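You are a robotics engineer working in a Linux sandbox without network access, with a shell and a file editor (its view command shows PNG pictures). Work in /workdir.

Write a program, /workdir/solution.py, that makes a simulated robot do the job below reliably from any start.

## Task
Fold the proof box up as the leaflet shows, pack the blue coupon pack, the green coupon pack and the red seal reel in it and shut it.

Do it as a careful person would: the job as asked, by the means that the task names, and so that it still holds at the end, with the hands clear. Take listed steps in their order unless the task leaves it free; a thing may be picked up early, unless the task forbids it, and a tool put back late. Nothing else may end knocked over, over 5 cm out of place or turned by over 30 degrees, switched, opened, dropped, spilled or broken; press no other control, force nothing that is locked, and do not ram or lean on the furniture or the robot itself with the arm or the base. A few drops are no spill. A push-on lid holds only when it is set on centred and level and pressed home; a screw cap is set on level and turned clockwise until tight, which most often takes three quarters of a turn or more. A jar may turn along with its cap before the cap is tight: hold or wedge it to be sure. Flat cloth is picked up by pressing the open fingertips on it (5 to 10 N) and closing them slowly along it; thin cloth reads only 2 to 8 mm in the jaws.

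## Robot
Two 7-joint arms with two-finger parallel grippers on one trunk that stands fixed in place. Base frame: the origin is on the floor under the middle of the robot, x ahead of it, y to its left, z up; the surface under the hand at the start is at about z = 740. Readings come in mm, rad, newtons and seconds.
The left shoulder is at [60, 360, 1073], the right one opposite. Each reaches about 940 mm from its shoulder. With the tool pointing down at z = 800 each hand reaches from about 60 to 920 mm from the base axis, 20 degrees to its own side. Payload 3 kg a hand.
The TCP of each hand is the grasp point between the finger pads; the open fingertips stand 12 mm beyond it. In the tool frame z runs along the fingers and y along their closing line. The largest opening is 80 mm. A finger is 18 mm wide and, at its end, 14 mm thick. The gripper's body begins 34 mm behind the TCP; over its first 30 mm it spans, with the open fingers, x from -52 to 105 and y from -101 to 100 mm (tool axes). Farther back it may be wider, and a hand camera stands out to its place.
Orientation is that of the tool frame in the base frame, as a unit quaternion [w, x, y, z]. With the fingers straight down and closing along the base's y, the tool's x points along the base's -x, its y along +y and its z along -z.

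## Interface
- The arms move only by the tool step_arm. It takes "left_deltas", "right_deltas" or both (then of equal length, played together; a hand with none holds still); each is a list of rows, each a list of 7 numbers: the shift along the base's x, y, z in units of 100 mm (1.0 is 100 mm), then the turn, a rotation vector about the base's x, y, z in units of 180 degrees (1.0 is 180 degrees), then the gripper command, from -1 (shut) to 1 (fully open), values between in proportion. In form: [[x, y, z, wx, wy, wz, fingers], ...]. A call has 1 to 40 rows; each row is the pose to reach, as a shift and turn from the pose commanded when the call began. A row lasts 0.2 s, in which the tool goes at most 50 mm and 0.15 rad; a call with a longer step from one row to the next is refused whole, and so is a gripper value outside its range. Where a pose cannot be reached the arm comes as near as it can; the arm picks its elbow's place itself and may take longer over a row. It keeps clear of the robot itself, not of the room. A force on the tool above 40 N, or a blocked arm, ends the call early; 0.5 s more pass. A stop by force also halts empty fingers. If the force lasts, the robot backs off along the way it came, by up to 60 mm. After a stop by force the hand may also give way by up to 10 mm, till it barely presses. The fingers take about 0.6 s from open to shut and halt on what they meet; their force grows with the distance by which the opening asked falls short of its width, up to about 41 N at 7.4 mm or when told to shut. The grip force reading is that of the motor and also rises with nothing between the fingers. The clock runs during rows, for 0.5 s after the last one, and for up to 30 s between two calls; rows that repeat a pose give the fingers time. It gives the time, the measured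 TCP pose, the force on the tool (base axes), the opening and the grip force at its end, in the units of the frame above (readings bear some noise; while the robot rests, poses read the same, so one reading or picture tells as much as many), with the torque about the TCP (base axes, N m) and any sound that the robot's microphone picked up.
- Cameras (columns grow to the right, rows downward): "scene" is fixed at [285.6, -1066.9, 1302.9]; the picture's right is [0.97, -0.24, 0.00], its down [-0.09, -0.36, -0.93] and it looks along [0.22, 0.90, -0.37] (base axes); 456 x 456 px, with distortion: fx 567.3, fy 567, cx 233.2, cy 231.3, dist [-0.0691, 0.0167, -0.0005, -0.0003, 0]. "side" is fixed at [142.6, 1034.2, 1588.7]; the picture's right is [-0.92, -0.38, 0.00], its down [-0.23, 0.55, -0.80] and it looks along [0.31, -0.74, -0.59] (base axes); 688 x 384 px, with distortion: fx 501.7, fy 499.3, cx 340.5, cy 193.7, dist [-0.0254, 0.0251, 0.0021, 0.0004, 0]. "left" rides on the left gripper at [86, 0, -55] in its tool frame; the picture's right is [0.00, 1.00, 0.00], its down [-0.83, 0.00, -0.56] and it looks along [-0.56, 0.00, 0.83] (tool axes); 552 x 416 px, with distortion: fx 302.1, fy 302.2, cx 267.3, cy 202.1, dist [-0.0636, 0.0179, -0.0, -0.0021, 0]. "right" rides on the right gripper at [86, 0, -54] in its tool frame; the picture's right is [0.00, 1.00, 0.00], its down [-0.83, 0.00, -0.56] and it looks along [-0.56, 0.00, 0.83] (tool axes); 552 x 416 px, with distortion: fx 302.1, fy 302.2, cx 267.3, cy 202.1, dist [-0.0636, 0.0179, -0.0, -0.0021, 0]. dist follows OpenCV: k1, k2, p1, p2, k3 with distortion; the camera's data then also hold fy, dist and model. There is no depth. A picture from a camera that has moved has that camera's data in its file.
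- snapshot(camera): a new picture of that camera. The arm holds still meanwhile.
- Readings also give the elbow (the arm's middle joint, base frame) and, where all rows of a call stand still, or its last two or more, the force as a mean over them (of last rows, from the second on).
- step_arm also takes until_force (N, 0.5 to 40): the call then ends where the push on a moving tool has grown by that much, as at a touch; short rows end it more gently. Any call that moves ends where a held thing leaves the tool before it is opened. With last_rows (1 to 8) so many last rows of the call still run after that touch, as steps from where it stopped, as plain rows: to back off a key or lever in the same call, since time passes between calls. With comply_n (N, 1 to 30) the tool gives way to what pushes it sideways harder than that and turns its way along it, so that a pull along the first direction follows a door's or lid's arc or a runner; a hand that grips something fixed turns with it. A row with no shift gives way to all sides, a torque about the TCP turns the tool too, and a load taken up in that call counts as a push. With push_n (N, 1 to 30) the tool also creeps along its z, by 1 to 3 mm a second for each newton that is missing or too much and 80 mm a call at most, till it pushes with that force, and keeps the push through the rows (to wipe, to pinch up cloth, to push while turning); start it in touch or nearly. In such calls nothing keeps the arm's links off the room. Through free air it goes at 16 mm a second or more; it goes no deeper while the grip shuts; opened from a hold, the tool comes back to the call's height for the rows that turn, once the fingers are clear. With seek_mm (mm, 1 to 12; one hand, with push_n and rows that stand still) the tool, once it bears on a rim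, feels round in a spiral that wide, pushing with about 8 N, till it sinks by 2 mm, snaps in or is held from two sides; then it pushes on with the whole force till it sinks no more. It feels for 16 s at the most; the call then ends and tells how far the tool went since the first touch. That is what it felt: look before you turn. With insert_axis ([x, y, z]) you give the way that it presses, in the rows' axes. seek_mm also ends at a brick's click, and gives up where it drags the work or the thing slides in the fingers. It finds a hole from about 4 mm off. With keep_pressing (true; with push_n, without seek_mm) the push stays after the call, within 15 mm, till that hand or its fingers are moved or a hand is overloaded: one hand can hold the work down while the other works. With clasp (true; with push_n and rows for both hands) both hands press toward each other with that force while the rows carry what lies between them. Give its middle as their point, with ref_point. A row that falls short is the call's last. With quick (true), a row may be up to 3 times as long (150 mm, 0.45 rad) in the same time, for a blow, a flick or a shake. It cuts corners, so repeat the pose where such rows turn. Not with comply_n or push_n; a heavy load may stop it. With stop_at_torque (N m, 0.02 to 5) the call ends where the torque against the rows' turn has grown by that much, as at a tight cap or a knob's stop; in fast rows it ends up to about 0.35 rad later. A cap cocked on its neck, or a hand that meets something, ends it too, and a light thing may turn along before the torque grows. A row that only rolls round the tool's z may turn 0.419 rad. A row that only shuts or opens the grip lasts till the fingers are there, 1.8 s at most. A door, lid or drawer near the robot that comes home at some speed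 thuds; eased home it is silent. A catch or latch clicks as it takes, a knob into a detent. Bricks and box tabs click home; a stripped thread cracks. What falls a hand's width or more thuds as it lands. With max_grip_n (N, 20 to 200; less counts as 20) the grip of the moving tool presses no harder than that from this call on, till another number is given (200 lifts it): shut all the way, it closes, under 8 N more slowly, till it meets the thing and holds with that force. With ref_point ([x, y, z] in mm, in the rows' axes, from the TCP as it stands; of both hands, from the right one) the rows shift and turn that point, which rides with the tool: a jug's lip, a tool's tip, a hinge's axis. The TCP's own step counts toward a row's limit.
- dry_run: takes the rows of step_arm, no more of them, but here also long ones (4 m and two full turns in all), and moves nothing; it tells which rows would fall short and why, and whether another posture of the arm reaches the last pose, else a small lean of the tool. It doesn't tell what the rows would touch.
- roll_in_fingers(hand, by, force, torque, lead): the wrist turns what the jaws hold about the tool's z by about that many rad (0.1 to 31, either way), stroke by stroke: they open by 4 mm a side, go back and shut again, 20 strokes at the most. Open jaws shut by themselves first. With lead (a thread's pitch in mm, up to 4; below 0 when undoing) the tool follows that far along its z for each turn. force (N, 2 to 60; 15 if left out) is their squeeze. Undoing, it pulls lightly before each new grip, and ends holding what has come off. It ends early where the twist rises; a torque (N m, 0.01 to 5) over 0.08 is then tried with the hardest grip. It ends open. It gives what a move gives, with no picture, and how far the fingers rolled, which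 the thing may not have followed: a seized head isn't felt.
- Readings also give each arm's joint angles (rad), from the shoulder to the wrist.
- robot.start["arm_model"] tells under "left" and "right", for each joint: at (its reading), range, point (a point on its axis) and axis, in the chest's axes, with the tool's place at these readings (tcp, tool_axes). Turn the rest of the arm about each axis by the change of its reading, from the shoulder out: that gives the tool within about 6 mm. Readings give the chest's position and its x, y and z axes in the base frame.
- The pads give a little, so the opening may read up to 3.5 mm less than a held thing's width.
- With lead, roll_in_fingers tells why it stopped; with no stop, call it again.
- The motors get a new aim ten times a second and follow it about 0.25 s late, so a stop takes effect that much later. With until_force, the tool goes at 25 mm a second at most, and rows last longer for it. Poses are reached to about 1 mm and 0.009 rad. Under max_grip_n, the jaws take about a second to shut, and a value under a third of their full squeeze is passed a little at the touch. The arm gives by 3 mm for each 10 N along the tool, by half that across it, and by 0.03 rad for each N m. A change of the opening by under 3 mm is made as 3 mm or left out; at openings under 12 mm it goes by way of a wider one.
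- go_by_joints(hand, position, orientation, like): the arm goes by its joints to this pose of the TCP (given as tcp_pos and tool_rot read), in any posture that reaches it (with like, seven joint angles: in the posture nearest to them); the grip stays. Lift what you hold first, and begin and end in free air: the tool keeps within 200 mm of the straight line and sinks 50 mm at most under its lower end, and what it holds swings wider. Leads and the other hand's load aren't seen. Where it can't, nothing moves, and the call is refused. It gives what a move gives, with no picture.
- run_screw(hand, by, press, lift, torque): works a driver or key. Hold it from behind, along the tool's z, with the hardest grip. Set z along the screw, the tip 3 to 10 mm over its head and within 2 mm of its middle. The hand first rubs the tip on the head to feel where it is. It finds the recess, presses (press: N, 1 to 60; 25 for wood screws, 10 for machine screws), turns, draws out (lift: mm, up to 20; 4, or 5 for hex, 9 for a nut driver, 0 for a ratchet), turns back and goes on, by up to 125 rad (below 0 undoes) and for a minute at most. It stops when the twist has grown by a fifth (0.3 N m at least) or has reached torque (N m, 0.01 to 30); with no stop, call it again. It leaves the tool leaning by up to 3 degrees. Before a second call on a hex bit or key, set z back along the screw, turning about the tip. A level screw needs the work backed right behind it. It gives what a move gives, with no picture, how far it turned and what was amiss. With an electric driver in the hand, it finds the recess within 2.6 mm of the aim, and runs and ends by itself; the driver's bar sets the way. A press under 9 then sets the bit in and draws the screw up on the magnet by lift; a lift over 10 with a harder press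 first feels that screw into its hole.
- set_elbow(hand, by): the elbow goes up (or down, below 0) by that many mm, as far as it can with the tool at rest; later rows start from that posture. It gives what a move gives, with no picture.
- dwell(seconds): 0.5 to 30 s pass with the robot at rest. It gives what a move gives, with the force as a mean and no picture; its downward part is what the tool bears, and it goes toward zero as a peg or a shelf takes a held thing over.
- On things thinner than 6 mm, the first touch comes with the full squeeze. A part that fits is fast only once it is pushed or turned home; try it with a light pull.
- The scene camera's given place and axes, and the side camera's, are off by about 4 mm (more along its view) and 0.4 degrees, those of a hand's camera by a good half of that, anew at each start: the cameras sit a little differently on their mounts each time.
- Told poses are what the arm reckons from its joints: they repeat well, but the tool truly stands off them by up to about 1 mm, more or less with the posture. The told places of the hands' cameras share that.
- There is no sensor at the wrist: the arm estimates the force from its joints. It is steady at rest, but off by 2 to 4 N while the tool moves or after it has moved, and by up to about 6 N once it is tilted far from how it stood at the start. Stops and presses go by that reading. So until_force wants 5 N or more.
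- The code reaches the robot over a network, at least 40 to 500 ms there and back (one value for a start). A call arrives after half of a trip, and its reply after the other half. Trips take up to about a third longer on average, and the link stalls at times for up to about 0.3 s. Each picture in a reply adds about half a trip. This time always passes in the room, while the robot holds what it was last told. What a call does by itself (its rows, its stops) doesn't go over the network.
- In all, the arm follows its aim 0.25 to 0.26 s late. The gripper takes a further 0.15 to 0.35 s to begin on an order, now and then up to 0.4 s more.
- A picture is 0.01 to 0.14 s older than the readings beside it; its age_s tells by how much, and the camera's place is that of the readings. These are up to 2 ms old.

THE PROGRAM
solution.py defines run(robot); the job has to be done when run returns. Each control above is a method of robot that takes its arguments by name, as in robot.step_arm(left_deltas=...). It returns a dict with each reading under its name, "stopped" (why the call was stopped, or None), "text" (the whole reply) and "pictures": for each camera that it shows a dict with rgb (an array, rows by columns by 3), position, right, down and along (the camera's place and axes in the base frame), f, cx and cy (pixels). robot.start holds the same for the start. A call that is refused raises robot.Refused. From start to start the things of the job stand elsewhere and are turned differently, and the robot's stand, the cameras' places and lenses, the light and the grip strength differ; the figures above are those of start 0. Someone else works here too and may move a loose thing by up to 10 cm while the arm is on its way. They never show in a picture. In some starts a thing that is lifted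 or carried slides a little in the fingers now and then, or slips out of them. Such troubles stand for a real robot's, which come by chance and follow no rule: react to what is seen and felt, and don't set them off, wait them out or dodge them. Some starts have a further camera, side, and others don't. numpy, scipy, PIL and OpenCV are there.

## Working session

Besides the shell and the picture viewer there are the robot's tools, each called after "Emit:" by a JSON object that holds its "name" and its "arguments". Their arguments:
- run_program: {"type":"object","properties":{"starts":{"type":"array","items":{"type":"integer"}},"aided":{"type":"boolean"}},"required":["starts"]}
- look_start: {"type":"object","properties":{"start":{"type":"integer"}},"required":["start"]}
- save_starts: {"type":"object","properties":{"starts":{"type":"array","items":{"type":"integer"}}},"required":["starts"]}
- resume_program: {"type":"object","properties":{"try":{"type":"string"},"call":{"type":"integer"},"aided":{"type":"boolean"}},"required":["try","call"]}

Start 0 reads:
time: 0.0
left_tcp_pos: [479.4, 278.8, 971.8]
left_tool_rot: [0.0, 0.0, 1.0, 0.0]
left_force: [0.0, 0.0, 0.0]
left_ft_torque: [0.0, 0.0, 0.0]
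left_width: 80.1
left_grip_force: 0.0
left_joint angles: [0.105, -0.213, 0.087, 2.59, 0.026, 0.763, 0.171]
left_elbow: [73.0, 351.1, 1399.0]
right_tcp_pos: [613.3, -133.9, 1009.5]
right_tool_rot: [0.0, 0.0, 1.0, 0.0]
right_force: [0.0, 0.0, 0.0]
right_ft_torque: [0.0, 0.0, 0.0]
right_width: 80.1
right_grip_force: 0.1
right_joint angles: [0.316, 0.208, 0.077, 1.962, -0.019, 0.97, 0.401]
right_elbow: [197.3, -309.2, 1365.0]
chest position: [-0.0, -0.1, 1073.1]
chest axes: [[1.0, 0.0, 0.0], [0.0, 1.0, 0.0], [0.0, 0.0, 1.0]]
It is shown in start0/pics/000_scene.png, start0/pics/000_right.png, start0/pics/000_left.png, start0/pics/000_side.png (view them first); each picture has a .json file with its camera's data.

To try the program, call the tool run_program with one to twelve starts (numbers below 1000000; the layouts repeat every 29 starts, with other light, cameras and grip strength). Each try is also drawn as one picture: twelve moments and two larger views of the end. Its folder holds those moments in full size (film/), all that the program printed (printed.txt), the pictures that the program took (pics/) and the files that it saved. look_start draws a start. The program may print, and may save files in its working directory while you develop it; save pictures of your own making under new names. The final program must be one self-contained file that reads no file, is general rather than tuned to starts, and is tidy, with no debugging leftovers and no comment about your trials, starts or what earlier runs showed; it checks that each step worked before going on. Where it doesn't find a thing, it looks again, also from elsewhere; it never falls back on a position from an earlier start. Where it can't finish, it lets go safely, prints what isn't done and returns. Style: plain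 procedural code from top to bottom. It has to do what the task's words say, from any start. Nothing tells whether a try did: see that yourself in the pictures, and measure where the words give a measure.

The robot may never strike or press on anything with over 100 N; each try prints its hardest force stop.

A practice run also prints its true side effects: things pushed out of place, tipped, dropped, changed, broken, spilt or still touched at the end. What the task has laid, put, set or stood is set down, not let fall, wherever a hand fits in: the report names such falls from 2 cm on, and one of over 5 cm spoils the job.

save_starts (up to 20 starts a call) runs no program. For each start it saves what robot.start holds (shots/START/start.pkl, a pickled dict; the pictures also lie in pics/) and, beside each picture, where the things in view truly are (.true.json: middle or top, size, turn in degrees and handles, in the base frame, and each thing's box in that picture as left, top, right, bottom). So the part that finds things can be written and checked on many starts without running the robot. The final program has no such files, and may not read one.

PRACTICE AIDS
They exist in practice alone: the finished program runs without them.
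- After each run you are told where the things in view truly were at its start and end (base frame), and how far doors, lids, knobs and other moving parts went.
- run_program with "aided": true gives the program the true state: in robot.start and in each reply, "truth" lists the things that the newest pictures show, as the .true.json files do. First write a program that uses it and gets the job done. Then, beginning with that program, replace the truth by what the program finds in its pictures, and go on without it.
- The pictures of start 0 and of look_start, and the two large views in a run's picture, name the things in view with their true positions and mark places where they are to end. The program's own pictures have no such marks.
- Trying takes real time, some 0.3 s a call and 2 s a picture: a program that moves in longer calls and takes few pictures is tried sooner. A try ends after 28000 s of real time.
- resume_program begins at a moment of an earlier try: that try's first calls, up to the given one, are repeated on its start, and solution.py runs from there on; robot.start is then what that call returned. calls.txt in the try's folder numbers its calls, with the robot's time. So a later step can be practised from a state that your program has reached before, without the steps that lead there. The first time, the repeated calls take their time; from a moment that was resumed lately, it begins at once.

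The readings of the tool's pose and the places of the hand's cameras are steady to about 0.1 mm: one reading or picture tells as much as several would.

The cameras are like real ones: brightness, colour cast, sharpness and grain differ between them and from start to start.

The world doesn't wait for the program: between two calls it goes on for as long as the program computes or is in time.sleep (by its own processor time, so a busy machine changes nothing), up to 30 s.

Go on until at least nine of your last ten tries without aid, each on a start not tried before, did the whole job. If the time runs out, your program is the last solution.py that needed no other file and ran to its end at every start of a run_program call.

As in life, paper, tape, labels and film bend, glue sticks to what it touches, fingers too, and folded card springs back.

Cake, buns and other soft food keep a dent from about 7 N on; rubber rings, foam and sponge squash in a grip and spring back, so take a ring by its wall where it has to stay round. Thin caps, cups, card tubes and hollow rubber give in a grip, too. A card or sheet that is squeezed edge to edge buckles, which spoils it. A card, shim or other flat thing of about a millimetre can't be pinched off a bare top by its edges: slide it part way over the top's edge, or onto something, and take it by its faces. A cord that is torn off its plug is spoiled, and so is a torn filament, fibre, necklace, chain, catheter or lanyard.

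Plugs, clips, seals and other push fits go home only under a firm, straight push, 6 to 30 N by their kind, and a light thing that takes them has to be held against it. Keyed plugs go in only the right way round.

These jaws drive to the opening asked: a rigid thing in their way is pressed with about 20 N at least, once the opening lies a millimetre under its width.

```bash
cd /workdir; ls -laR . | head -50; cat start0/pics/*.json; nproc; free -g; python3 -V
```

```text
.:
total 16
drwxr-xr-x  4 agent agent 4096 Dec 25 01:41 .
drwxr-xr-x 22 root  root  4096 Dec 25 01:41 ..
drwxr-xr-x  2 agent agent 4096 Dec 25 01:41 pics
drwxr-xr-x  3 agent agent 4096 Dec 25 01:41 start0

./pics:
total 8
drwxr-xr-x 2 agent agent 4096 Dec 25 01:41 .
drwxr-xr-x 4 agent agent 4096 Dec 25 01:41 ..

./start0:
total 12
drwxr-xr-x 3 agent agent 4096 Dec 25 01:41 .
drwxr-xr-x 4 agent agent 4096 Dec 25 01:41 ..
drwxr-xr-x 2 agent agent 4096 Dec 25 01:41 pics

./start0/pics:
total 1380
drwxr-xr-x 2 agent agent   4096 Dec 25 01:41 .
drwxr-xr-x 3 agent agent   4096 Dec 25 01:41 ..
-rw-r--r-- 1 agent agent    269 Jan  1  1970 000_left.json
-rw-r--r-- 1 agent agent 301485 Jan  1  1970 000_left.png
-rw-r--r-- 1 agent agent    269 Jan  1  1970 000_right.json
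-rw-r--r-- 1 agent agent 331193 Jan  1  1970 000_right.png
-rw-r--r-- 1 agent agent    278 Jan  1  1970 000_scene.json
-rw-r--r-- 1 agent agent 343990 Jan  1  1970 000_scene.png
-rw-r--r-- 1 agent agent    275 Jan  1  1970 000_side.json
-rw-r--r-- 1 agent agent 405735 Jan  1  1970 000_side.png
{"position": [394.2, 278.7, 1026.8], "right": [0.0006, 1.0, 0.0006], "down": [0.8267, -0.0009, 0.5626], "along": [0.5626, 0.0002, -0.8267], "f": 302.1, "cx": 267.3, "cy": 202.1, "fy": 302.2, "dist": [-0.0636, 0.0179, -0.0, -0.0021, 0], "model": "radial", "age_s": 0.02}{"position": [526.7, -134.6, 1063.8], "right": [0.0007, 1.0, 0.0009], "down": [0.8265, -0.0011, 0.563], "along": [0.563, 0.0004, -0.8265], "f": 302.1, "cx": 267.3, "cy": 202.1, "fy": 302.2, "dist": [-0.0636, 0.0179, -0.0, -0.0021, 0], "model": "radial", "age_s": 0.041}{"position": [285.6, -1066.9, 1302.9], "right": [0.9713, -0.2377, 0.0], "down": [-0.0887, -0.3624, -0.9278], "along": [0.2205, 0.9012, -0.3731], "f": 567.3, "cx": 233.2, "cy": 231.3, "fy": 567.0, "dist": [-0.0691, 0.0167, -0.0005, -0.0003, 0], "model": "radial", "age_s": 0.064}{"position": [142.6, 1034.2, 1588.7], "right": [-0.9249, -0.3802, 0.0], "down": [-0.226, 0.5498, -0.8041], "along": [0.3057, -0.7438, -0.5945], "f": 501.7, "cx": 340.5, "cy": 193.7, "fy": 499.3, "dist": [-0.0254, 0.0251, 0.0021, 0.0004, 0], "model": "radial", "age_s": 0.041}2
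               total        used        free      shared  buff/cache   available
Mem:               3           0           3           0           0           3
Swap:              0           0           0
Python 3.13.15
```

View /workdir/start0/pics/000_scene.png

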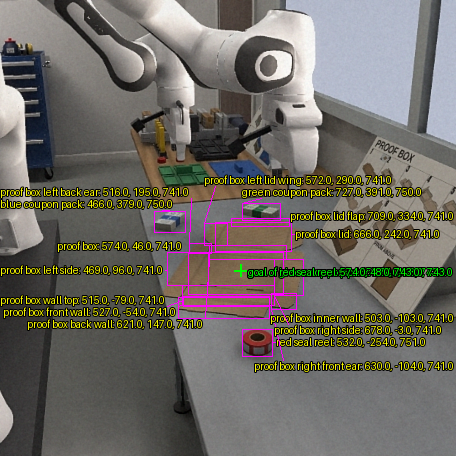

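View /workdir/start0/pics/000_right.png

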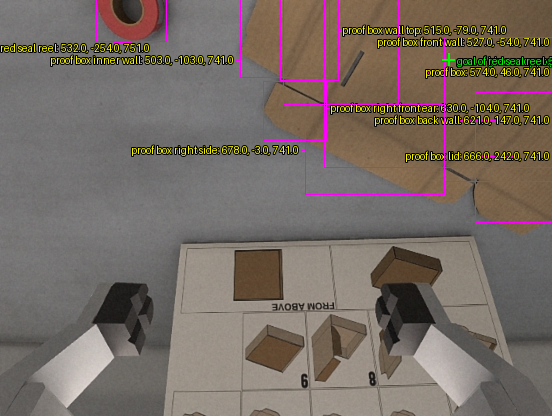

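View /workdir/start0/pics/000_left.png

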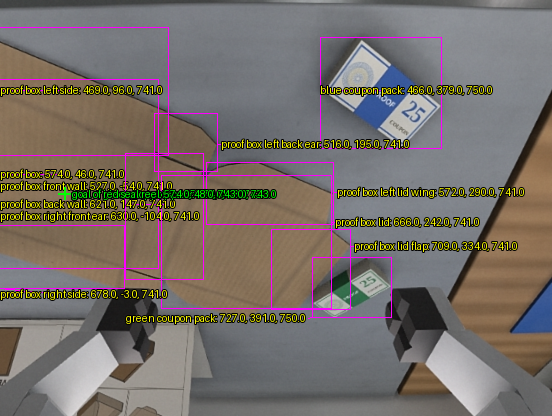

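View /workdir/start0/pics/000_side.png

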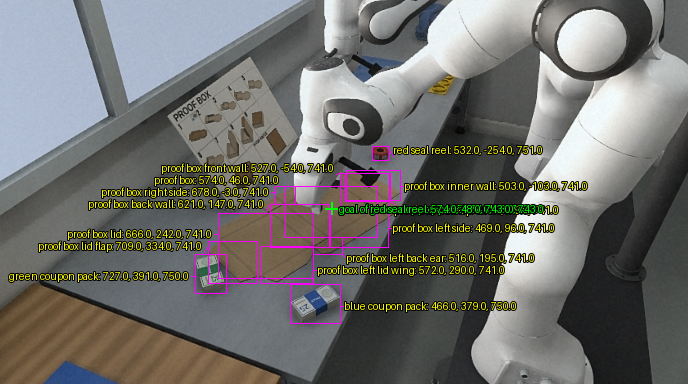

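Emit:
{"name": "save_starts", "arguments": {"starts": [0,1,2,3,4,5,6,7,8,9,10,11,12,13,14,15,16,17,18,19]}}

```text
shots/0: start.pkl, pics/000_scene.true.json, pics/000_right.true.json, pics/000_left.true.json, pics/000_side.true.json
shots/1: start.pkl, pics/000_scene.true.json, pics/000_right.true.json, pics/000_left.true.json, pics/000_side.true.json
shots/2: start.pkl, pics/000_scene.true.json, pics/000_right.true.json, pics/000_left.true.json, pics/000_side.true.json
shots/3: start.pkl, pics/000_scene.true.json, pics/000_right.true.json, pics/000_left.true.json, pics/000_side.true.json
shots/4: start.pkl, pics/000_scene.true.json, pics/000_right.true.json, pics/000_left.true.json, pics/000_side.true.json
shots/5: start.pkl, pics/000_scene.true.json, pics/000_right.true.json, pics/000_left.true.json, pics/000_side.true.json
shots/6: start.pkl, pics/000_scene.true.json, pics/000_right.true.json, pics/000_left.true.json, pics/000_side.true.json
shots/7: start.pkl, pics/000_scene.true.json, pics/000_right.true.json, pics/000_left.true.json, pics/000_side.true.json
shots/8: start.pkl, pics/000_scene.true.json, pics/000_right.true.json, pics/000_left.true.json, pics/000_side.true.json
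shots/9: start.pkl, pics/000_scene.true.json, pics/000_right.true.json, pics/000_left.true.json, pics/000_side.true.json
shots/10: start.pkl, pics/000_scene.true.json, pics/000_right.true.json, pics/000_left.true.json, pics/000_side.true.json
shots/11: start.pkl, pics/000_scene.true.json, pics/000_right.true.json, pics/000_left.true.json, pics/000_side.true.json
shots/12: start.pkl, pics/000_scene.true.json, pics/000_right.true.json, pics/000_left.true.json, pics/000_side.true.json
shots/13: start.pkl, pics/000_scene.true.json, pics/000_right.true.json, pics/000_left.true.json, pics/000_side.true.json
shots/14: start.pkl, pics/000_scene.true.json, pics/000_right.true.json, pics/000_left.true.json, pics/000_side.true.json
shots/15: start.pkl, pics/000_scene.true.json, pics/000_right.true.json, pics/000_left.true.json, pics/000_side.true.json
shots/16: start.pkl, pics/000_scene.true.json, pics/000_right.true.json, pics/000_left.true.json, pics/000_side.true.json
shots/17: start.pkl, pics/000_scene.true.json, pics/000_right.true.json, pics/000_left.true.json, pics/000_side.true.json
shots/18: start.pkl, pics/000_scene.true.json, pics/000_right.true.json, pics/000_left.true.json, pics/000_side.true.json
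shots/19: start.pkl, pics/000_scene.true.json, pics/000_right.true.json, pics/000_left.true.json, pics/000_side.true.json
```

Emit:
{"name": "save_starts", "arguments": {"starts": [20,21,22,23,24,25,26,27,28]}}

```text
shots/20: start.pkl, pics/000_scene.true.json, pics/000_right.true.json, pics/000_left.true.json, pics/000_side.true.json
shots/21: start.pkl, pics/000_scene.true.json, pics/000_right.true.json, pics/000_left.true.json, pics/000_side.true.json
shots/22: start.pkl, pics/000_scene.true.json, pics/000_right.true.json, pics/000_left.true.json, pics/000_side.true.json
shots/23: start.pkl, pics/000_scene.true.json, pics/000_right.true.json, pics/000_left.true.json, pics/000_side.true.json
shots/24: start.pkl, pics/000_scene.true.json, pics/000_right.true.json, pics/000_left.true.json, pics/000_side.true.json
shots/25: start.pkl, pics/000_scene.true.json, pics/000_right.true.json, pics/000_left.true.json, pics/000_side.true.json
shots/26: start.pkl, pics/000_scene.true.json, pics/000_right.true.json, pics/000_left.true.json, pics/000_side.true.json
shots/27: start.pkl, pics/000_scene.true.json, pics/000_right.true.json, pics/000_left.true.json, pics/000_side.true.json
shots/28: start.pkl, pics/000_scene.true.json, pics/000_right.true.json, pics/000_left.true.json, pics/000_side.true.json
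```

```bash
cd /workdir; ls shots/0 shots/0/pics; cat shots/0/pics/000_scene.true.json; echo; python3 -c "
import pickle
d=pickle.load(open('shots/0/start.pkl','rb'))
for k,v in d.items():
    if k=='pictures':
        for c,p in v.items(): print(c,{a:(b if a!='rgb' else b.shape) for a,b in p.items()})
    else: print(k,v)
"; pip list 2>/dev/null
```

```text
shots/0:
pics
start.pkl

shots/0/pics:
000_left.json
000_left.png
000_left.true.json
000_right.json
000_right.png
000_right.true.json
000_scene.json
000_scene.png
000_scene.true.json
000_side.json
000_side.png
000_side.true.json
{"time_s": 0.0, "things": [{"name": "proof box", "centre": [574.0, 46.0, 741.0], "size": [183.0, 173.0, 3.0], "yaw": -25.0, "tilt": 0, "foot_top_z": [740.0, 743.0], "box": [188, 252, 283, 294]}, {"name": "blue coupon pack", "centre": [466.0, 379.0, 750.0], "size": [95.0, 48.0, 21.0], "yaw": 57.0, "tilt": 0, "foot_top_z": [740.0, 761.0], "box": [154, 211, 185, 232]}, {"name": "proof box inside", "top": [574.0, 48.0, 743.0], "size": [156.0, 136.0], "yaw": -25.0}, {"name": "green coupon pack", "centre": [727.0, 391.0, 750.0], "size": [95.0, 48.0, 21.0], "yaw": 135.0, "tilt": 0, "foot_top_z": [740.0, 761.0], "box": [242, 203, 280, 220]}, {"name": "red seal reel", "centre": [532.0, -254.0, 751.0], "size": [52.0, 52.0, 22.0], "yaw": -31.0, "tilt": 0, "foot_top_z": [740.0, 762.0], "box": [242, 329, 272, 356]}, {"name": "proof box left back ear", "centre": [516.0, 195.0, 741.0], "handles": [[534.0, 210.0, 741.0]], "moves": "turns", "axis": [0.9, -0.43, 0.0], "pivot": [504.0, 171.0, 741.0], "now": 0.0, "shut_open": [90.0, 0.0], "box": [189, 243, 211, 253]}, {"name": "proof box left lid wing", "centre": [572.0, 290.0, 741.0], "handles": [[564.0, 306.0, 741.0]], "moves": "turns", "axis": [0.43, 0.9, 0.0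], "pivot": [587.0, 279.0, 741.0], "now": 0.0, "shut_open": [90.0, 0.0], "box": [204, 223, 227, 245]}, {"name": "proof box right front ear", "centre": [630.0, -104.0, 741.0], "handles": [[617.0, -123.0, 741.0]], "moves": "turns", "axis": [-0.9, 0.43, 0.0], "pivot": [644.0, -78.0, 741.0], "now": -0.0, "shut_open": [90.0, 0.0], "box": [271, 293, 296, 309]}, {"name": "proof box wall top", "centre": [515.0, -79.0, 741.0], "moves": "turns", "axis": [-0.9, 0.43, 0.0], "pivot": [516.0, -75.0, 741.0], "now": -0.0, "shut_open": [90.0, 0.0], "box": [183, 296, 269, 306]}, {"name": "proof box inner wall", "centre": [503.0, -103.0, 741.0], "handles": [[497.0, -117.0, 741.0]], "moves": "turns", "axis": [-0.9, 0.43, 0.0], "pivot": [514.0, -82.0, 741.0], "now": 0.0, "shut_open": [90.0, 0.0], "box": [178, 297, 269, 318]}, {"name": "proof box front wall", "centre": [527.0, -54.0, 741.0], "moves": "turns", "axis": [-0.9, 0.43, 0.0], "pivot": [537.0, -32.0, 741.0], "now": -0.0, "shut_open": [90.0, 0.0], "box": [182, 285, 274, 305]}, {"name": "proof box left side", "centre": [469.0, 96.0, 741.0], "moves": "turns", "axis": [0.43, 0.9, 0.0], "pivot": [491.0, 85.0, 741.0], "now": 0.0, "shut_open": [90.0, 0.0], "box": [167, 252, 208, 285]}, {"name": "proof box lid", "centre": [666.0, 242.0, 741.0], "moves": "turns", "axis": [0.9, -0.43, 0.0], "pivot": [631.0, 168.0, 741.0], "now": 0.0, "shut_open": [90.0, 0.0], "box": [215, 222, 291, 251]}, {"name": "proof box back wall", "centre": [621.0, 147.0, 741.0], "moves": "turns", "axis": [0.9, -0.43, 0.0], "pivot": [611.0, 125.0, 741.0], "now": -0.0, "shut_open": [90.0, 0.0], "box": [209, 245, 286, 259]}, {"name": "proof box right side", "centre": [678.0, -3.0, 741.0], "moves": "turns", "axis": [-0.43, -0.9, 0.0], "pivot": [657.0, 7.0, 741.0], "now": 0.0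, "shut_open": [90.0, 0.0], "box": [274, 259, 303, 295]}, {"name": "proof box lid flap", "centre": [709.0, 334.0, 741.0], "handles": [[714.0, 345.0, 741.0]], "moves": "turns", "axis": [0.9, -0.43, 0.0], "pivot": [700.0, 316.0, 741.0], "now": 0.0, "shut_open": [90.0, 0.0], "box": [231, 218, 289, 226]}]}
stopped None
text time: 0.0
left_tcp_pos: [479.4, 278.8, 971.8]
left_tool_rot: [0.0, 0.0, 1.0, 0.0]
left_force: [0.0, 0.0, 0.0]
left_ft_torque: [0.0, 0.0, 0.0]
left_width: 80.1
left_grip_force: 0.0
left_joint angles: [0.105, -0.213, 0.087, 2.59, 0.026, 0.763, 0.171]
left_elbow: [73.0, 351.1, 1399.0]
right_tcp_pos: [613.3, -133.9, 1009.5]
right_tool_rot: [0.0, 0.0, 1.0, 0.0]
right_force: [0.0, 0.0, 0.0]
right_ft_torque: [0.0, 0.0, 0.0]
right_width: 80.1
right_grip_force: 0.1
right_joint angles: [0.316, 0.208, 0.077, 1.962, -0.019, 0.97, 0.401]
right_elbow: [197.3, -309.2, 1365.0]
chest position: [-0.0, -0.1, 1073.1]
chest axes: [[1.0, 0.0, 0.0], [0.0, 1.0, 0.0], [0.0, 0.0, 1.0]]
time 0.0
left_tcp_pos [479.4, 278.8, 971.8]
left_tool_rot [0.0, 0.0, 1.0, 0.0]
left_force [0.0, 0.0, 0.0]
left_ft_torque [0.0, 0.0, 0.0]
left_width 80.1
left_grip_force 0.0
left_joint angles [0.105, -0.213, 0.087, 2.59, 0.026, 0.763, 0.171]
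left_elbow [73.0, 351.1, 1399.0]
right_tcp_pos [613.3, -133.9, 1009.5]
right_tool_rot [0.0, 0.0, 1.0, 0.0]
right_force [0.0, 0.0, 0.0]
right_ft_torque [0.0, 0.0, 0.0]
right_width 80.1
right_grip_force 0.1
right_joint angles [0.316, 0.208, 0.077, 1.962, -0.019, 0.97, 0.401]
right_elbow [197.3, -309.2, 1365.0]
chest position [-0.0, -0.1, 1073.1]
chest axes [[1.0, 0.0, 0.0], [0.0, 1.0, 0.0], [0.0, 0.0, 1.0]]
scene {'position': array([  285.6, -1066.9,  1302.9]), 'right': array([ 0.9713, -0.2377,  0.    ]), 'down': array([-0.0887, -0.3624, -0.9278]), 'along': array([ 0.2205,  0.9012, -0.3731]), 'f': 567.3, 'cx': 233.2, 'cy': 231.3, 'fy': 567.0, 'dist': array([-0.0691,  0.0167, -0.0005, -0.0003,  0.    ]), 'model': 'radial', 'age_s': 0.064, 'rgb': (456, 456, 3)}
right {'position': array([ 526.7, -134.6, 1063.8]), 'right': array([7.e-04, 1.e+00, 9.e-04]), 'down': array([ 0.8265, -0.0011,  0.563 ]), 'along': array([ 5.630e-01,  4.000e-04, -8.265e-01]), 'f': 302.1, 'cx': 267.3, 'cy': 202.1, 'fy': 302.2, 'dist': array([-0.0636,  0.0179, -0.    , -0.0021,  0.    ]), 'model': 'radial', 'age_s': 0.041, 'rgb': (416, 552, 3)}
left {'position': array([ 394.2,  278.7, 1026.8]), 'right': array([6.e-04, 1.e+00, 6.e-04]), 'down': array([ 0.8267, -0.0009,  0.5626]), 'along': array([ 5.626e-01,  2.000e-04, -8.267e-01]), 'f': 302.1, 'cx': 267.3, 'cy': 202.1, 'fy': 302.2, 'dist': array([-0.0636,  0.0179, -0.    , -0.0021,  0.    ]), 'model': 'radial', 'age_s': 0.02, 'rgb': (416, 552, 3)}
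side {'position': array([ 142.6, 1034.2, 1588.7]), 'right': array([-0.9249, -0.3802,  0.    ]), 'down': array([-0.226 ,  0.5498, -0.8041]), 'along': array([ 0.3057, -0.7438, -0.5945]), 'f': 501.7, 'cx': 340.5, 'cy': 193.7, 'fy': 499.3, 'dist': array([-0.0254,  0.0251,  0.0021,  0.0004,  0.    ]), 'model': 'radial', 'age_s': 0.041, 'rgb': (384, 688, 3)}
arm_model {'left': {'at': [0.10472, -0.21328, 0.08762, 2.59077, 0.02688, 0.76341, 0.17122], 'range': [[-2.86234, 2.86234], [-1.72788, 1.72788], [-2.86234, 2.86234], [0.10472, 3.03687], [-2.86234, 2.86234], [-0.57596, 3.12414], [-3.64774, 2.07694]], 'point': [[60.0, 360.0, 0.0], [60.0, 360.0, 0.0], [-6.5, 367.0, 308.8], [72.6, 351.4, 326.2], [392.6, 293.9, 105.8], [392.6, 293.9, 105.8], [479.3, 278.9, -1.2]], 'axis': [[0.0, 0.0, -1.0], [0.1045, 0.9945, 0.0], [0.2104, -0.0221, -0.9774], [0.1892, 0.9818, 0.0185], [-0.6813, 0.1177, 0.7225], [0.1701, 0.9854, -0.0001], [0.0, 0.0001, 1.0]], 'slides': [False, False, False, False, False, False, False], 'tcp': [479.3, 278.9, -101.2], 'tool_axes': [[-1.0, -0.0003, 0.0], [-0.0003, 1.0, -0.0001], [0.0, -0.0001, -1.0]]}, 'right': {'at': [0.31521, 0.20857, 0.07627, 1.96262, -0.0192, 0.9704, 0.40055], 'range': [[-2.86234, 2.86234], [-1.72788, 1.72788], [-2.86234, 2.86234], [0.10472, 3.03687], [-2.86234, 2.86234], [-0.57596, 3.12414], [-3.64774, 2.07694]], 'point': [[60.0, -360.0, 0.0], [60.0, -360.0, 0.0], [122.2, -339.7, 309.2], [196.8, -308.8, 292.1], [532.1, -168.4, 143.5], [532.1, -168.4, 143.5], [613.2, -134.0, 36.6]], 'axis': [[0.0, 0.0, 1.0], [-0.3101, 0.9507, 0.0], [0.1968, 0.0642, 0.9783], [-0.3801, 0.9248, 0.0158], [0.7601, 0.3221, -0.5644], [-0.3902, 0.9207, -0.0001], [0.0008, 0.0002, -1.0]], 'slides': [False, False, False, False, False, False, False], 'tcp': [613.3, -134.0, -63.4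], 'tool_axes': [[-1.0, -0.0003, -0.0008], [-0.0003, 1.0, 0.0002], [0.0008, 0.0002, -1.0]]}}
```

```bash
cd /workdir; python3 -c "
import json,glob,pickle
for s in range(29):
    T={}
    for f in glob.glob(f'shots/{s}/pics/*.true.json'):
        for t in json.load(open(f))['things']: T[t['name']]=t
    d=pickle.load(open(f'shots/{s}/start.pkl','rb'))
    print(s, [k for k in d if isinstance(d[k],dict) and 'rgb' in d[k]], d['left_tcp_pos'], d['right_tcp_pos'], d['chest position'])
    for n,t in T.items():
        if 'moves' not in t: print('    ',n,t.get('centre',t.get('top')),t['size'],t['yaw'])
"; python3 -c "import cv2,scipy,numpy,PIL;print(cv2.__version__,scipy.__version__,numpy.__version__,PIL.__version__)"; python3 -c "import matplotlib" ; python3 -c "import mujoco"; which gcc g++ cc
```

```text
0 [] [479.4, 278.8, 971.8] [613.3, -133.9, 1009.5] [-0.0, -0.1, 1073.1]
     proof box [574.0, 46.0, 741.0] [183.0, 173.0, 3.0] -25.0
     blue coupon pack [466.0, 379.0, 750.0] [95.0, 48.0, 21.0] 57.0
     proof box inside [574.0, 48.0, 743.0] [156.0, 136.0] -25.0
     green coupon pack [727.0, 391.0, 750.0] [95.0, 48.0, 21.0] 135.0
     red seal reel [532.0, -254.0, 751.0] [52.0, 52.0, 22.0] -31.0
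1 [] [526.9, 357.6, 1051.0] [562.7, -129.7, 1057.0] [0.1, 0.1, 1073.2]
     proof box [389.0, 32.0, 741.0] [183.0, 173.0, 3.0] 3.0
     blue coupon pack [322.0, 469.0, 750.0] [95.0, 48.0, 21.0] -134.0
     proof box inside [389.0, 34.0, 743.0] [156.0, 136.0] 3.0
     green coupon pack [633.0, 329.0, 750.0] [95.0, 48.0, 21.0] 9.0
     red seal reel [572.0, -326.0, 751.0] [52.0, 52.0, 22.0] 156.0
     leaflet [756.0, 55.0, 873.0] [420.0, 193.0, 265.0] -99.0
2 [] [579.7, 126.4, 997.6] [472.7, -328.2, 981.5] [-0.1, 0.1, 1073.0]
     proof box [470.0, -186.0, 741.0] [183.0, 173.0, 3.0] -17.0
     blue coupon pack [452.0, 268.0, 750.0] [95.0, 48.0, 21.0] -103.0
     proof box inside [470.0, -185.0, 743.0] [156.0, 136.0] -17.0
     green coupon pack [488.0, 413.0, 750.0] [95.0, 48.0, 21.0] 143.0
     red seal reel [588.0, -457.0, 751.0] [52.0, 52.0, 22.0] 93.0
3 [] [559.6, 231.8, 1025.5] [542.2, -137.4, 1060.3] [-0.1, -0.1, 1073.1]
     proof box [687.0, -70.0, 741.0] [183.0, 173.0, 3.0] 11.0
     blue coupon pack [582.0, 476.0, 750.0] [95.0, 48.0, 21.0] 107.0
     proof box inside [687.0, -68.0, 743.0] [156.0, 136.0] 11.0
     green coupon pack [789.0, 371.0, 750.0] [95.0, 48.0, 21.0] 68.0
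     red seal reel [589.0, -322.0, 751.0] [52.0, 52.0, 22.0] 131.0
4 [] [488.0, 158.3, 1055.6] [552.5, -321.7, 1030.4] [0.2, -0.0, 1072.7]
     proof box [588.0, -153.0, 741.0] [183.0, 173.0, 3.0] 26.0
     blue coupon pack [544.0, 230.0, 750.0] [95.0, 48.0, 21.0] -22.0
     proof box inside [588.0, -151.0, 743.0] [156.0, 136.0] 26.0
     green coupon pack [838.0, 262.0, 750.0] [95.0, 48.0, 21.0] 137.0
     red seal reel [554.0, -556.0, 751.0] [52.0, 52.0, 22.0] 60.0
5 [] [556.5, 240.5, 1026.5] [638.9, -250.9, 1058.3] [0.0, -0.0, 1073.0]
     proof box [540.0, -49.0, 741.0] [183.0, 173.0, 3.0] -14.0
     blue coupon pack [476.0, 323.0, 750.0] [95.0, 48.0, 21.0] -54.0
     proof box inside [540.0, -47.0, 743.0] [156.0, 136.0] -14.0
     green coupon pack [622.0, 365.0, 750.0] [95.0, 48.0, 21.0] 65.0
     red seal reel [596.0, -350.0, 751.0] [52.0, 52.0, 22.0] -109.0
6 [] [580.3, 341.3, 1021.7] [518.8, -203.3, 1007.4] [-0.1, 0.3, 1073.0]
     proof box [540.0, 8.0, 741.0] [183.0, 173.0, 3.0] 28.0
     blue coupon pack [487.0, 380.0, 750.0] [95.0, 48.0, 21.0] -107.0
     proof box inside [540.0, 9.0, 743.0] [156.0, 136.0] 28.0
     green coupon pack [756.0, 292.0, 750.0] [95.0, 48.0, 21.0] -65.0
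     red seal reel [665.0, -329.0, 751.0] [52.0, 52.0, 22.0] 101.0
7 [] [607.8, 171.4, 1051.9] [567.0, -273.5, 1031.4] [0.0, 0.1, 1072.9]
     proof box [498.0, -153.0, 741.0] [183.0, 173.0, 3.0] 30.0
     blue coupon pack [459.0, 312.0, 750.0] [95.0, 48.0, 21.0] 147.0
     proof box inside [497.0, -151.0, 743.0] [156.0, 136.0] 30.0
     green coupon pack [710.0, 266.0, 750.0] [95.0, 48.0, 21.0] -63.0
     red seal reel [542.0, -433.0, 751.0] [52.0, 52.0, 22.0] 127.0
     leaflet [860.0, -110.0, 873.0] [420.0, 193.0, 265.0] -84.0
8 [] [621.6, 125.3, 996.4] [447.1, -293.0, 1030.4] [0.0, 0.1, 1073.0]
     proof box [451.0, -193.0, 741.0] [183.0, 173.0, 3.0] -6.0
     blue coupon pack [640.0, 175.0, 750.0] [95.0, 48.0, 21.0] -11.0
     proof box inside [451.0, -192.0, 743.0] [156.0, 136.0] -6.0
     green coupon pack [509.0, 319.0, 750.0] [95.0, 48.0, 21.0] -132.0
     red seal reel [323.0, -419.0, 751.0] [52.0, 52.0, 22.0] -43.0
9 [] [516.1, 346.0, 976.5] [525.3, -129.4, 1078.5] [0.1, 0.1, 1073.0]
     proof box [449.0, -12.0, 741.0] [183.0, 173.0, 3.0] -20.0
     blue coupon pack [780.0, 338.0, 750.0] [95.0, 48.0, 21.0] -168.0
     proof box inside [449.0, -10.0, 743.0] [156.0, 136.0] -20.0
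     green coupon pack [512.0, 357.0, 750.0] [95.0, 48.0, 21.0] -8.0
     red seal reel [530.0, -259.0, 751.0] [52.0, 52.0, 22.0] -112.0
10 [] [496.1, 361.8, 1022.5] [504.5, -105.9, 1006.8] [-0.1, 0.2, 1073.0]
     proof box [547.0, 122.0, 741.0] [183.0, 173.0, 3.0] -171.0
     blue coupon pack [454.0, 400.0, 750.0] [95.0, 48.0, 21.0] -104.0
     proof box inside [547.0, 120.0, 743.0] [156.0, 136.0] -171.0
     green coupon pack [602.0, 393.0, 750.0] [95.0, 48.0, 21.0] -20.0
     red seal reel [532.0, -312.0, 751.0] [52.0, 52.0, 22.0] 80.0
11 [] [609.0, 262.7, 991.4] [531.8, -237.1, 1006.6] [-0.1, 0.2, 1073.1]
     proof box [628.0, -116.0, 741.0] [183.0, 173.0, 3.0] 0.0
     blue coupon pack [494.0, 314.0, 750.0] [95.0, 48.0, 21.0] -9.0
     proof box inside [628.0, -114.0, 743.0] [156.0, 136.0] 0.0
     green coupon pack [624.0, 422.0, 750.0] [95.0, 48.0, 21.0] 106.0
     red seal reel [526.0, -359.0, 751.0] [52.0, 52.0, 22.0] -50.0
12 [] [499.3, 191.0, 1059.2] [534.2, -221.1, 985.3] [0.2, -0.1, 1073.0]
     proof box [548.0, -133.0, 741.0] [183.0, 173.0, 3.0] 24.0
     blue coupon pack [536.0, 328.0, 750.0] [95.0, 48.0, 21.0] 10.0
     proof box inside [547.0, -131.0, 743.0] [156.0, 136.0] 24.0
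     green coupon pack [809.0, 259.0, 750.0] [95.0, 48.0, 21.0] 40.0
     red seal reel [561.0, -519.0, 751.0] [52.0, 52.0, 22.0] -153.0
13 [] [546.9, 398.4, 996.9] [671.9, -151.4, 1058.9] [0.1, 0.1, 1073.1]
     proof box [529.0, 58.0, 741.0] [183.0, 173.0, 3.0] -32.0
     blue coupon pack [503.0, 404.0, 750.0] [95.0, 48.0, 21.0] -140.0
     proof box inside [530.0, 59.0, 743.0] [156.0, 136.0] -32.0
     green coupon pack [721.0, 444.0, 750.0] [95.0, 48.0, 21.0] 40.0
     red seal reel [553.0, -217.0, 751.0] [52.0, 52.0, 22.0] 156.0
     leaflet [860.0, -70.0, 873.0] [420.0, 193.0, 265.0] -93.0
14 [] [520.4, 360.7, 1031.0] [662.5, -155.5, 1015.9] [-0.0, -0.1, 1073.0]
     proof box [497.0, -33.0, 741.0] [183.0, 173.0, 3.0] -29.0
     blue coupon pack [480.0, 397.0, 750.0] [95.0, 48.0, 21.0] 120.0
     proof box inside [498.0, -31.0, 743.0] [156.0, 136.0] -29.0
     green coupon pack [646.0, 411.0, 750.0] [95.0, 48.0, 21.0] -151.0
     red seal reel [464.0, -294.0, 751.0] [52.0, 52.0, 22.0] -19.0
15 [] [483.0, 263.9, 1038.1] [554.4, -184.3, 984.5] [0.0, 0.2, 1072.9]
     proof box [541.0, -58.0, 741.0] [183.0, 173.0, 3.0] 2.0
     blue coupon pack [508.0, 329.0, 750.0] [95.0, 48.0, 21.0] -37.0
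     proof box inside [541.0, -57.0, 743.0] [156.0, 136.0] 2.0
     green coupon pack [732.0, 298.0, 750.0] [95.0, 48.0, 21.0] 72.0
     red seal reel [470.0, -321.0, 751.0] [52.0, 52.0, 22.0] -50.0
16 [] [665.6, 124.4, 1065.2] [441.9, -306.0, 1034.4] [0.0, 0.0, 1073.0]
     proof box [607.0, -224.0, 741.0] [183.0, 173.0, 3.0] -13.0
     blue coupon pack [688.0, 258.0, 750.0] [95.0, 48.0, 21.0] 54.0
     proof box inside [608.0, -222.0, 743.0] [156.0, 136.0] -13.0
     green coupon pack [484.0, 260.0, 750.0] [95.0, 48.0, 21.0] 62.0
     red seal reel [408.0, -412.0, 751.0] [52.0, 52.0, 22.0] -37.0
     leaflet [882.0, -95.0, 873.0] [420.0, 193.0, 265.0] -95.0
17 [] [534.7, 310.1, 1008.7] [503.9, -125.9, 1074.3] [-0.1, -0.0, 1073.1]
     proof box [546.0, -36.0, 741.0] [183.0, 173.0, 3.0] 39.0
     blue coupon pack [479.0, 384.0, 750.0] [95.0, 48.0, 21.0] -60.0
     proof box inside [545.0, -34.0, 743.0] [156.0, 136.0] 39.0
     green coupon pack [701.0, 464.0, 750.0] [95.0, 48.0, 21.0] 48.0
     red seal reel [600.0, -280.0, 751.0] [52.0, 52.0, 22.0] 174.0
18 [] [545.0, 165.6, 974.6] [509.7, -239.0, 1012.3] [0.1, 0.0, 1073.1]
     proof box [629.0, -157.0, 741.0] [183.0, 173.0, 3.0] -7.0
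     blue coupon pack [672.0, 329.0, 750.0] [95.0, 48.0, 21.0] -96.0
     proof box inside [629.0, -155.0, 743.0] [156.0, 136.0] -7.0
     green coupon pack [772.0, 292.0, 750.0] [95.0, 48.0, 21.0] -128.0
     red seal reel [763.0, -362.0, 751.0] [52.0, 52.0, 22.0] -142.0
19 [] [679.9, 119.9, 1041.0] [570.9, -324.2, 1049.5] [0.1, -0.1, 1073.1]
     proof box [505.0, -220.0, 741.0] [183.0, 173.0, 3.0] -15.0
     blue coupon pack [445.0, 232.0, 750.0] [95.0, 48.0, 21.0] -139.0
     proof box inside [505.0, -218.0, 743.0] [156.0, 136.0] -15.0
     green coupon pack [603.0, 237.0, 750.0] [95.0, 48.0, 21.0] -89.0
     red seal reel [636.0, -512.0, 751.0] [52.0, 52.0, 22.0] -44.0
     leaflet [836.0, -39.0, 873.0] [420.0, 193.0, 265.0] -93.0
20 [] [599.7, 172.4, 998.1] [424.0, -310.9, 983.3] [0.1, -0.1, 1073.1]
     proof box [483.0, -173.0, 741.0] [183.0, 173.0, 3.0] 23.0
     blue coupon pack [548.0, 260.0, 750.0] [95.0, 48.0, 21.0] 55.0
     proof box inside [483.0, -171.0, 743.0] [156.0, 136.0] 23.0
     green coupon pack [411.0, 228.0, 750.0] [95.0, 48.0, 21.0] -104.0
     red seal reel [375.0, -402.0, 751.0] [52.0, 52.0, 22.0] 28.0
21 [] [577.4, 155.3, 995.4] [478.2, -300.0, 977.4] [-0.1, 0.1, 1072.9]
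     proof box [426.0, -175.0, 741.0] [183.0, 173.0, 3.0] -9.0
     blue coupon pack [400.0, 258.0, 750.0] [95.0, 48.0, 21.0] -104.0
     proof box inside [427.0, -173.0, 743.0] [156.0, 136.0] -9.0
     green coupon pack [611.0, 285.0, 750.0] [95.0, 48.0, 21.0] 125.0
     red seal reel [553.0, -418.0, 751.0] [52.0, 52.0, 22.0] -169.0
22 [] [483.5, 225.3, 1059.2] [607.5, -268.1, 996.0] [0.1, 0.1, 1072.9]
     proof box [510.0, -61.0, 741.0] [183.0, 173.0, 3.0] 1.0
     blue coupon pack [430.0, 335.0, 750.0] [95.0, 48.0, 21.0] 130.0
     proof box inside [510.0, -59.0, 743.0] [156.0, 136.0] 1.0
     green coupon pack [722.0, 280.0, 750.0] [95.0, 48.0, 21.0] 160.0
     red seal reel [462.0, -420.0, 751.0] [52.0, 52.0, 22.0] 150.0
     leaflet [796.0, -174.0, 873.0] [420.0, 193.0, 265.0] -97.0
23 [] [493.6, 283.9, 1062.4] [474.9, -216.3, 1074.3] [-0.2, 0.0, 1072.7]
     proof box [379.0, -131.0, 741.0] [183.0, 173.0, 3.0] -10.0
     blue coupon pack [337.0, 336.0, 750.0] [95.0, 48.0, 21.0] -132.0
     proof box inside [380.0, -129.0, 743.0] [156.0, 136.0] -10.0
     green coupon pack [329.0, 477.0, 750.0] [95.0, 48.0, 21.0] -114.0
     red seal reel [490.0, -344.0, 751.0] [52.0, 52.0, 22.0] -74.0
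     leaflet [682.0, 134.0, 873.0] [420.0, 193.0, 265.0] -83.0
24 [] [512.4, 433.0, 1080.9] [597.4, -174.5, 1045.6] [-0.1, 0.0, 1072.9]
     proof box [457.0, -14.0, 741.0] [183.0, 173.0, 3.0] 3.0
     blue coupon pack [438.0, 463.0, 750.0] [95.0, 48.0, 21.0] 38.0
     proof box inside [457.0, -12.0, 743.0] [156.0, 136.0] 3.0
     green coupon pack [585.0, 456.0, 750.0] [95.0, 48.0, 21.0] -105.0
     red seal reel [471.0, -294.0, 751.0] [52.0, 52.0, 22.0] 42.0
25 [] [607.7, 342.3, 1060.2] [616.9, -174.7, 1063.9] [-0.1, -0.0, 1073.1]
     proof box [434.0, -100.0, 741.0] [183.0, 173.0, 3.0] -10.0
     blue coupon pack [366.0, 428.0, 750.0] [95.0, 48.0, 21.0] -10.0
     proof box inside [435.0, -98.0, 743.0] [156.0, 136.0] -10.0
     green coupon pack [599.0, 350.0, 750.0] [95.0, 48.0, 21.0] -179.0
     red seal reel [557.0, -405.0, 751.0] [52.0, 52.0, 22.0] 161.0
     leaflet [775.0, 12.0, 873.0] [420.0, 193.0, 265.0] -83.0
26 [] [562.7, 289.0, 1044.9] [585.1, -163.0, 979.3] [-0.0, 0.1, 1072.8]
     proof box [654.0, -23.0, 741.0] [183.0, 173.0, 3.0] 2.0
     blue coupon pack [647.0, 390.0, 750.0] [95.0, 48.0, 21.0] -117.0
     proof box inside [654.0, -22.0, 743.0] [156.0, 136.0] 2.0
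     green coupon pack [755.0, 368.0, 750.0] [95.0, 48.0, 21.0] 123.0
     red seal reel [597.0, -346.0, 751.0] [52.0, 52.0, 22.0] 148.0
27 [] [629.0, 298.0, 1054.2] [562.4, -137.0, 1040.8] [-0.1, 0.1, 1073.0]
     proof box [614.0, -26.0, 741.0] [183.0, 173.0, 3.0] 50.0
     blue coupon pack [736.0, 325.0, 750.0] [95.0, 48.0, 21.0] -136.0
     proof box inside [612.0, -25.0, 743.0] [156.0, 136.0] 50.0
     green coupon pack [519.0, 465.0, 750.0] [95.0, 48.0, 21.0] 172.0
     red seal reel [598.0, -354.0, 751.0] [52.0, 52.0, 22.0] 96.0
28 [] [519.6, 286.5, 1056.4] [579.5, -216.5, 1075.9] [-0.2, -0.0, 1072.9]
     proof box [550.0, -106.0, 741.0] [183.0, 173.0, 3.0] 20.0
     blue coupon pack [449.0, 277.0, 750.0] [95.0, 48.0, 21.0] -150.0
     proof box inside [549.0, -105.0, 743.0] [156.0, 136.0] 20.0
     green coupon pack [453.0, 384.0, 750.0] [95.0, 48.0, 21.0] 171.0
     red seal reel [481.0, -380.0, 751.0] [52.0, 52.0, 22.0] -137.0
     leaflet [826.0, -185.0, 873.0] [420.0, 193.0, 265.0] -77.0
4.12.0 1.16.1 2.3.5 12.3.0Traceback (most recent call last):
  File "<string>", line 1, in <module>
    import matplotlib
ModuleNotFoundError: No module named 'matplotlib'
which: no gcc in (/usr/local/sbin:/usr/local/bin:/usr/sbin:/usr/bin:/sbin:/bin)
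which: no g++ in (/usr/local/sbin:/usr/local/bin:/usr/sbin:/usr/bin:/sbin:/bin)
which: no cc in (/usr/local/sbin:/usr/local/bin:/usr/sbin:/usr/bin:/sbin:/bin)
```

```bash
cd /workdir; mkdir -p dev; python3 -c "
import pickle,cv2,numpy as np
for s in range(29):
    d=pickle.load(open(f'shots/{s}/start.pkl','rb'))
    print(s,{c:(p['rgb'].shape,p['f'],p['model']) for c,p in d['pictures'].items()})
ims=[]
for s in range(0,29):
    d=pickle.load(open(f'shots/{s}/start.pkl','rb'))
    im=d['pictures']['scene']['rgb'][:,:,::-1]
    im=cv2.resize(im,(400,int(400*im.shape[0]/im.shape[1])))
    c=np.zeros((400,400,3),np.uint8); c[:min(400,im.shape[0])]=im[:400]
    cv2.putText(c,str(s),(5,25),0,1,(0,255,255),2)
    ims.append(c)
ims.append(np.zeros((400,400,3),np.uint8))
cv2.imwrite('dev/m1.png',np.vstack([np.hstack(ims[i*5:i*5+5]) for i in range(3)]))
cv2.imwrite('dev/m2.png',np.vstack([np.hstack(ims[i*5:i*5+5]) for i in range(3,6)]))
"
```

```text
0 {'scene': ((456, 456, 3), 567.3, 'radial'), 'right': ((416, 552, 3), 302.1, 'radial'), 'left': ((416, 552, 3), 302.1, 'radial'), 'side': ((384, 688, 3), 501.7, 'radial')}
1 {'scene': ((456, 456, 3), 370.6, 'radial'), 'right': ((416, 552, 3), 302.1, 'radial'), 'left': ((416, 552, 3), 302.1, 'radial'), 'side': ((384, 688, 3), 457.4, 'radial')}
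2 {'scene': ((456, 456, 3), 471.8, 'radial'), 'right': ((416, 552, 3), 302.1, 'radial'), 'left': ((416, 552, 3), 302.1, 'radial'), 'side': ((384, 688, 3), 351.4, 'radial')}
3 {'scene': ((456, 456, 3), 443.7, 'radial'), 'right': ((416, 552, 3), 302.1, 'radial'), 'left': ((416, 552, 3), 302.1, 'radial'), 'side': ((384, 688, 3), 501.7, 'radial')}
4 {'scene': ((456, 456, 3), 361.1, 'radial'), 'right': ((416, 552, 3), 302.1, 'radial'), 'left': ((416, 552, 3), 302.1, 'radial'), 'side': ((384, 688, 3), 500.8, 'radial')}
5 {'scene': ((456, 456, 3), 391.5, 'radial'), 'right': ((416, 552, 3), 302.1, 'radial'), 'left': ((416, 552, 3), 302.1, 'radial'), 'side': ((384, 688, 3), 501.7, 'radial')}
6 {'scene': ((456, 456, 3), 478.3, 'radial'), 'right': ((416, 552, 3), 302.1, 'radial'), 'left': ((416, 552, 3), 302.1, 'radial'), 'side': ((384, 688, 3), 501.7, 'radial')}
7 {'scene': ((456, 456, 3), 443.2, 'radial'), 'right': ((416, 552, 3), 302.1, 'radial'), 'left': ((416, 552, 3), 302.1, 'radial'), 'side': ((384, 688, 3), 392.3, 'radial')}
8 {'scene': ((456, 456, 3), 573.4, 'radial'), 'right': ((416, 552, 3), 302.1, 'radial'), 'left': ((416, 552, 3), 302.1, 'radial'), 'side': ((384, 688, 3), 501.7, 'radial')}
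9 {'scene': ((456, 456, 3), 573.4, 'radial'), 'right': ((416, 552, 3), 302.1, 'radial'), 'left': ((416, 552, 3), 302.1, 'radial'), 'side': ((384, 688, 3), 379.6, 'radial')}
10 {'scene': ((456, 456, 3), 562.7, 'radial'), 'right': ((416, 552, 3), 302.1, 'radial'), 'left': ((416, 552, 3), 302.1, 'radial'), 'side': ((384, 688, 3), 370.0, 'radial')}
11 {'scene': ((456, 456, 3), 573.4, 'radial'), 'right': ((416, 552, 3), 302.1, 'radial'), 'left': ((416, 552, 3), 302.1, 'radial'), 'side': ((384, 688, 3), 501.7, 'radial')}
12 {'scene': ((456, 456, 3), 429.8, 'radial'), 'right': ((416, 552, 3), 302.1, 'radial'), 'left': ((416, 552, 3), 302.1, 'radial'), 'side': ((384, 688, 3), 477.3, 'radial')}
13 {'scene': ((456, 456, 3), 426.0, 'radial'), 'right': ((416, 552, 3), 302.1, 'radial'), 'left': ((416, 552, 3), 302.1, 'radial'), 'side': ((384, 688, 3), 501.7, 'radial')}
14 {'scene': ((456, 456, 3), 573.4, 'radial'), 'right': ((416, 552, 3), 302.1, 'radial'), 'left': ((416, 552, 3), 302.1, 'radial'), 'side': ((384, 688, 3), 363.8, 'radial')}
15 {'scene': ((456, 456, 3), 407.2, 'radial'), 'right': ((416, 552, 3), 302.1, 'radial'), 'left': ((416, 552, 3), 302.1, 'radial'), 'side': ((384, 688, 3), 501.7, 'radial')}
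16 {'scene': ((456, 456, 3), 573.4, 'radial'), 'right': ((416, 552, 3), 302.1, 'radial'), 'left': ((416, 552, 3), 302.1, 'radial'), 'side': ((384, 688, 3), 355.4, 'radial')}
17 {'scene': ((456, 456, 3), 417.8, 'radial'), 'right': ((416, 552, 3), 302.1, 'radial'), 'left': ((416, 552, 3), 302.1, 'radial'), 'side': ((384, 688, 3), 501.7, 'radial')}
18 {'scene': ((456, 456, 3), 440.2, 'radial'), 'right': ((416, 552, 3), 302.1, 'radial'), 'left': ((416, 552, 3), 302.1, 'radial'), 'side': ((384, 688, 3), 406.2, 'radial')}
19 {'scene': ((456, 456, 3), 406.1, 'radial'), 'right': ((416, 552, 3), 302.1, 'radial'), 'left': ((416, 552, 3), 302.1, 'radial'), 'side': ((384, 688, 3), 501.7, 'radial')}
20 {'scene': ((456, 456, 3), 466.5, 'radial'), 'right': ((416, 552, 3), 302.1, 'radial'), 'left': ((416, 552, 3), 302.1, 'radial'), 'side': ((384, 688, 3), 501.7, 'radial')}
21 {'scene': ((456, 456, 3), 573.4, 'radial'), 'right': ((416, 552, 3), 302.1, 'radial'), 'left': ((416, 552, 3), 302.1, 'radial'), 'side': ((384, 688, 3), 375.4, 'radial')}
22 {'scene': ((456, 456, 3), 493.3, 'radial'), 'right': ((416, 552, 3), 302.1, 'radial'), 'left': ((416, 552, 3), 302.1, 'radial'), 'side': ((384, 688, 3), 412.3, 'radial')}
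23 {'scene': ((456, 456, 3), 513.6, 'radial'), 'right': ((416, 552, 3), 302.1, 'radial'), 'left': ((416, 552, 3), 302.1, 'radial'), 'side': ((384, 688, 3), 431.5, 'radial')}
24 {'scene': ((456, 456, 3), 455.2, 'radial'), 'right': ((416, 552, 3), 302.1, 'radial'), 'left': ((416, 552, 3), 302.1, 'radial'), 'side': ((384, 688, 3), 501.7, 'radial')}
25 {'scene': ((456, 456, 3), 488.5, 'radial'), 'right': ((416, 552, 3), 302.1, 'radial'), 'left': ((416, 552, 3), 302.1, 'radial'), 'side': ((384, 688, 3), 501.7, 'radial')}
26 {'scene': ((456, 456, 3), 371.1, 'radial'), 'right': ((416, 552, 3), 302.1, 'radial'), 'left': ((416, 552, 3), 302.1, 'radial'), 'side': ((384, 688, 3), 350.9, 'radial')}
27 {'scene': ((456, 456, 3), 487.0, 'radial'), 'right': ((416, 552, 3), 302.1, 'radial'), 'left': ((416, 552, 3), 302.1, 'radial'), 'side': ((384, 688, 3), 501.7, 'radial')}
28 {'scene': ((456, 456, 3), 409.5, 'radial'), 'right': ((416, 552, 3), 302.1, 'radial'), 'left': ((416, 552, 3), 302.1, 'radial'), 'side': ((384, 688, 3), 501.7, 'radial')}
```

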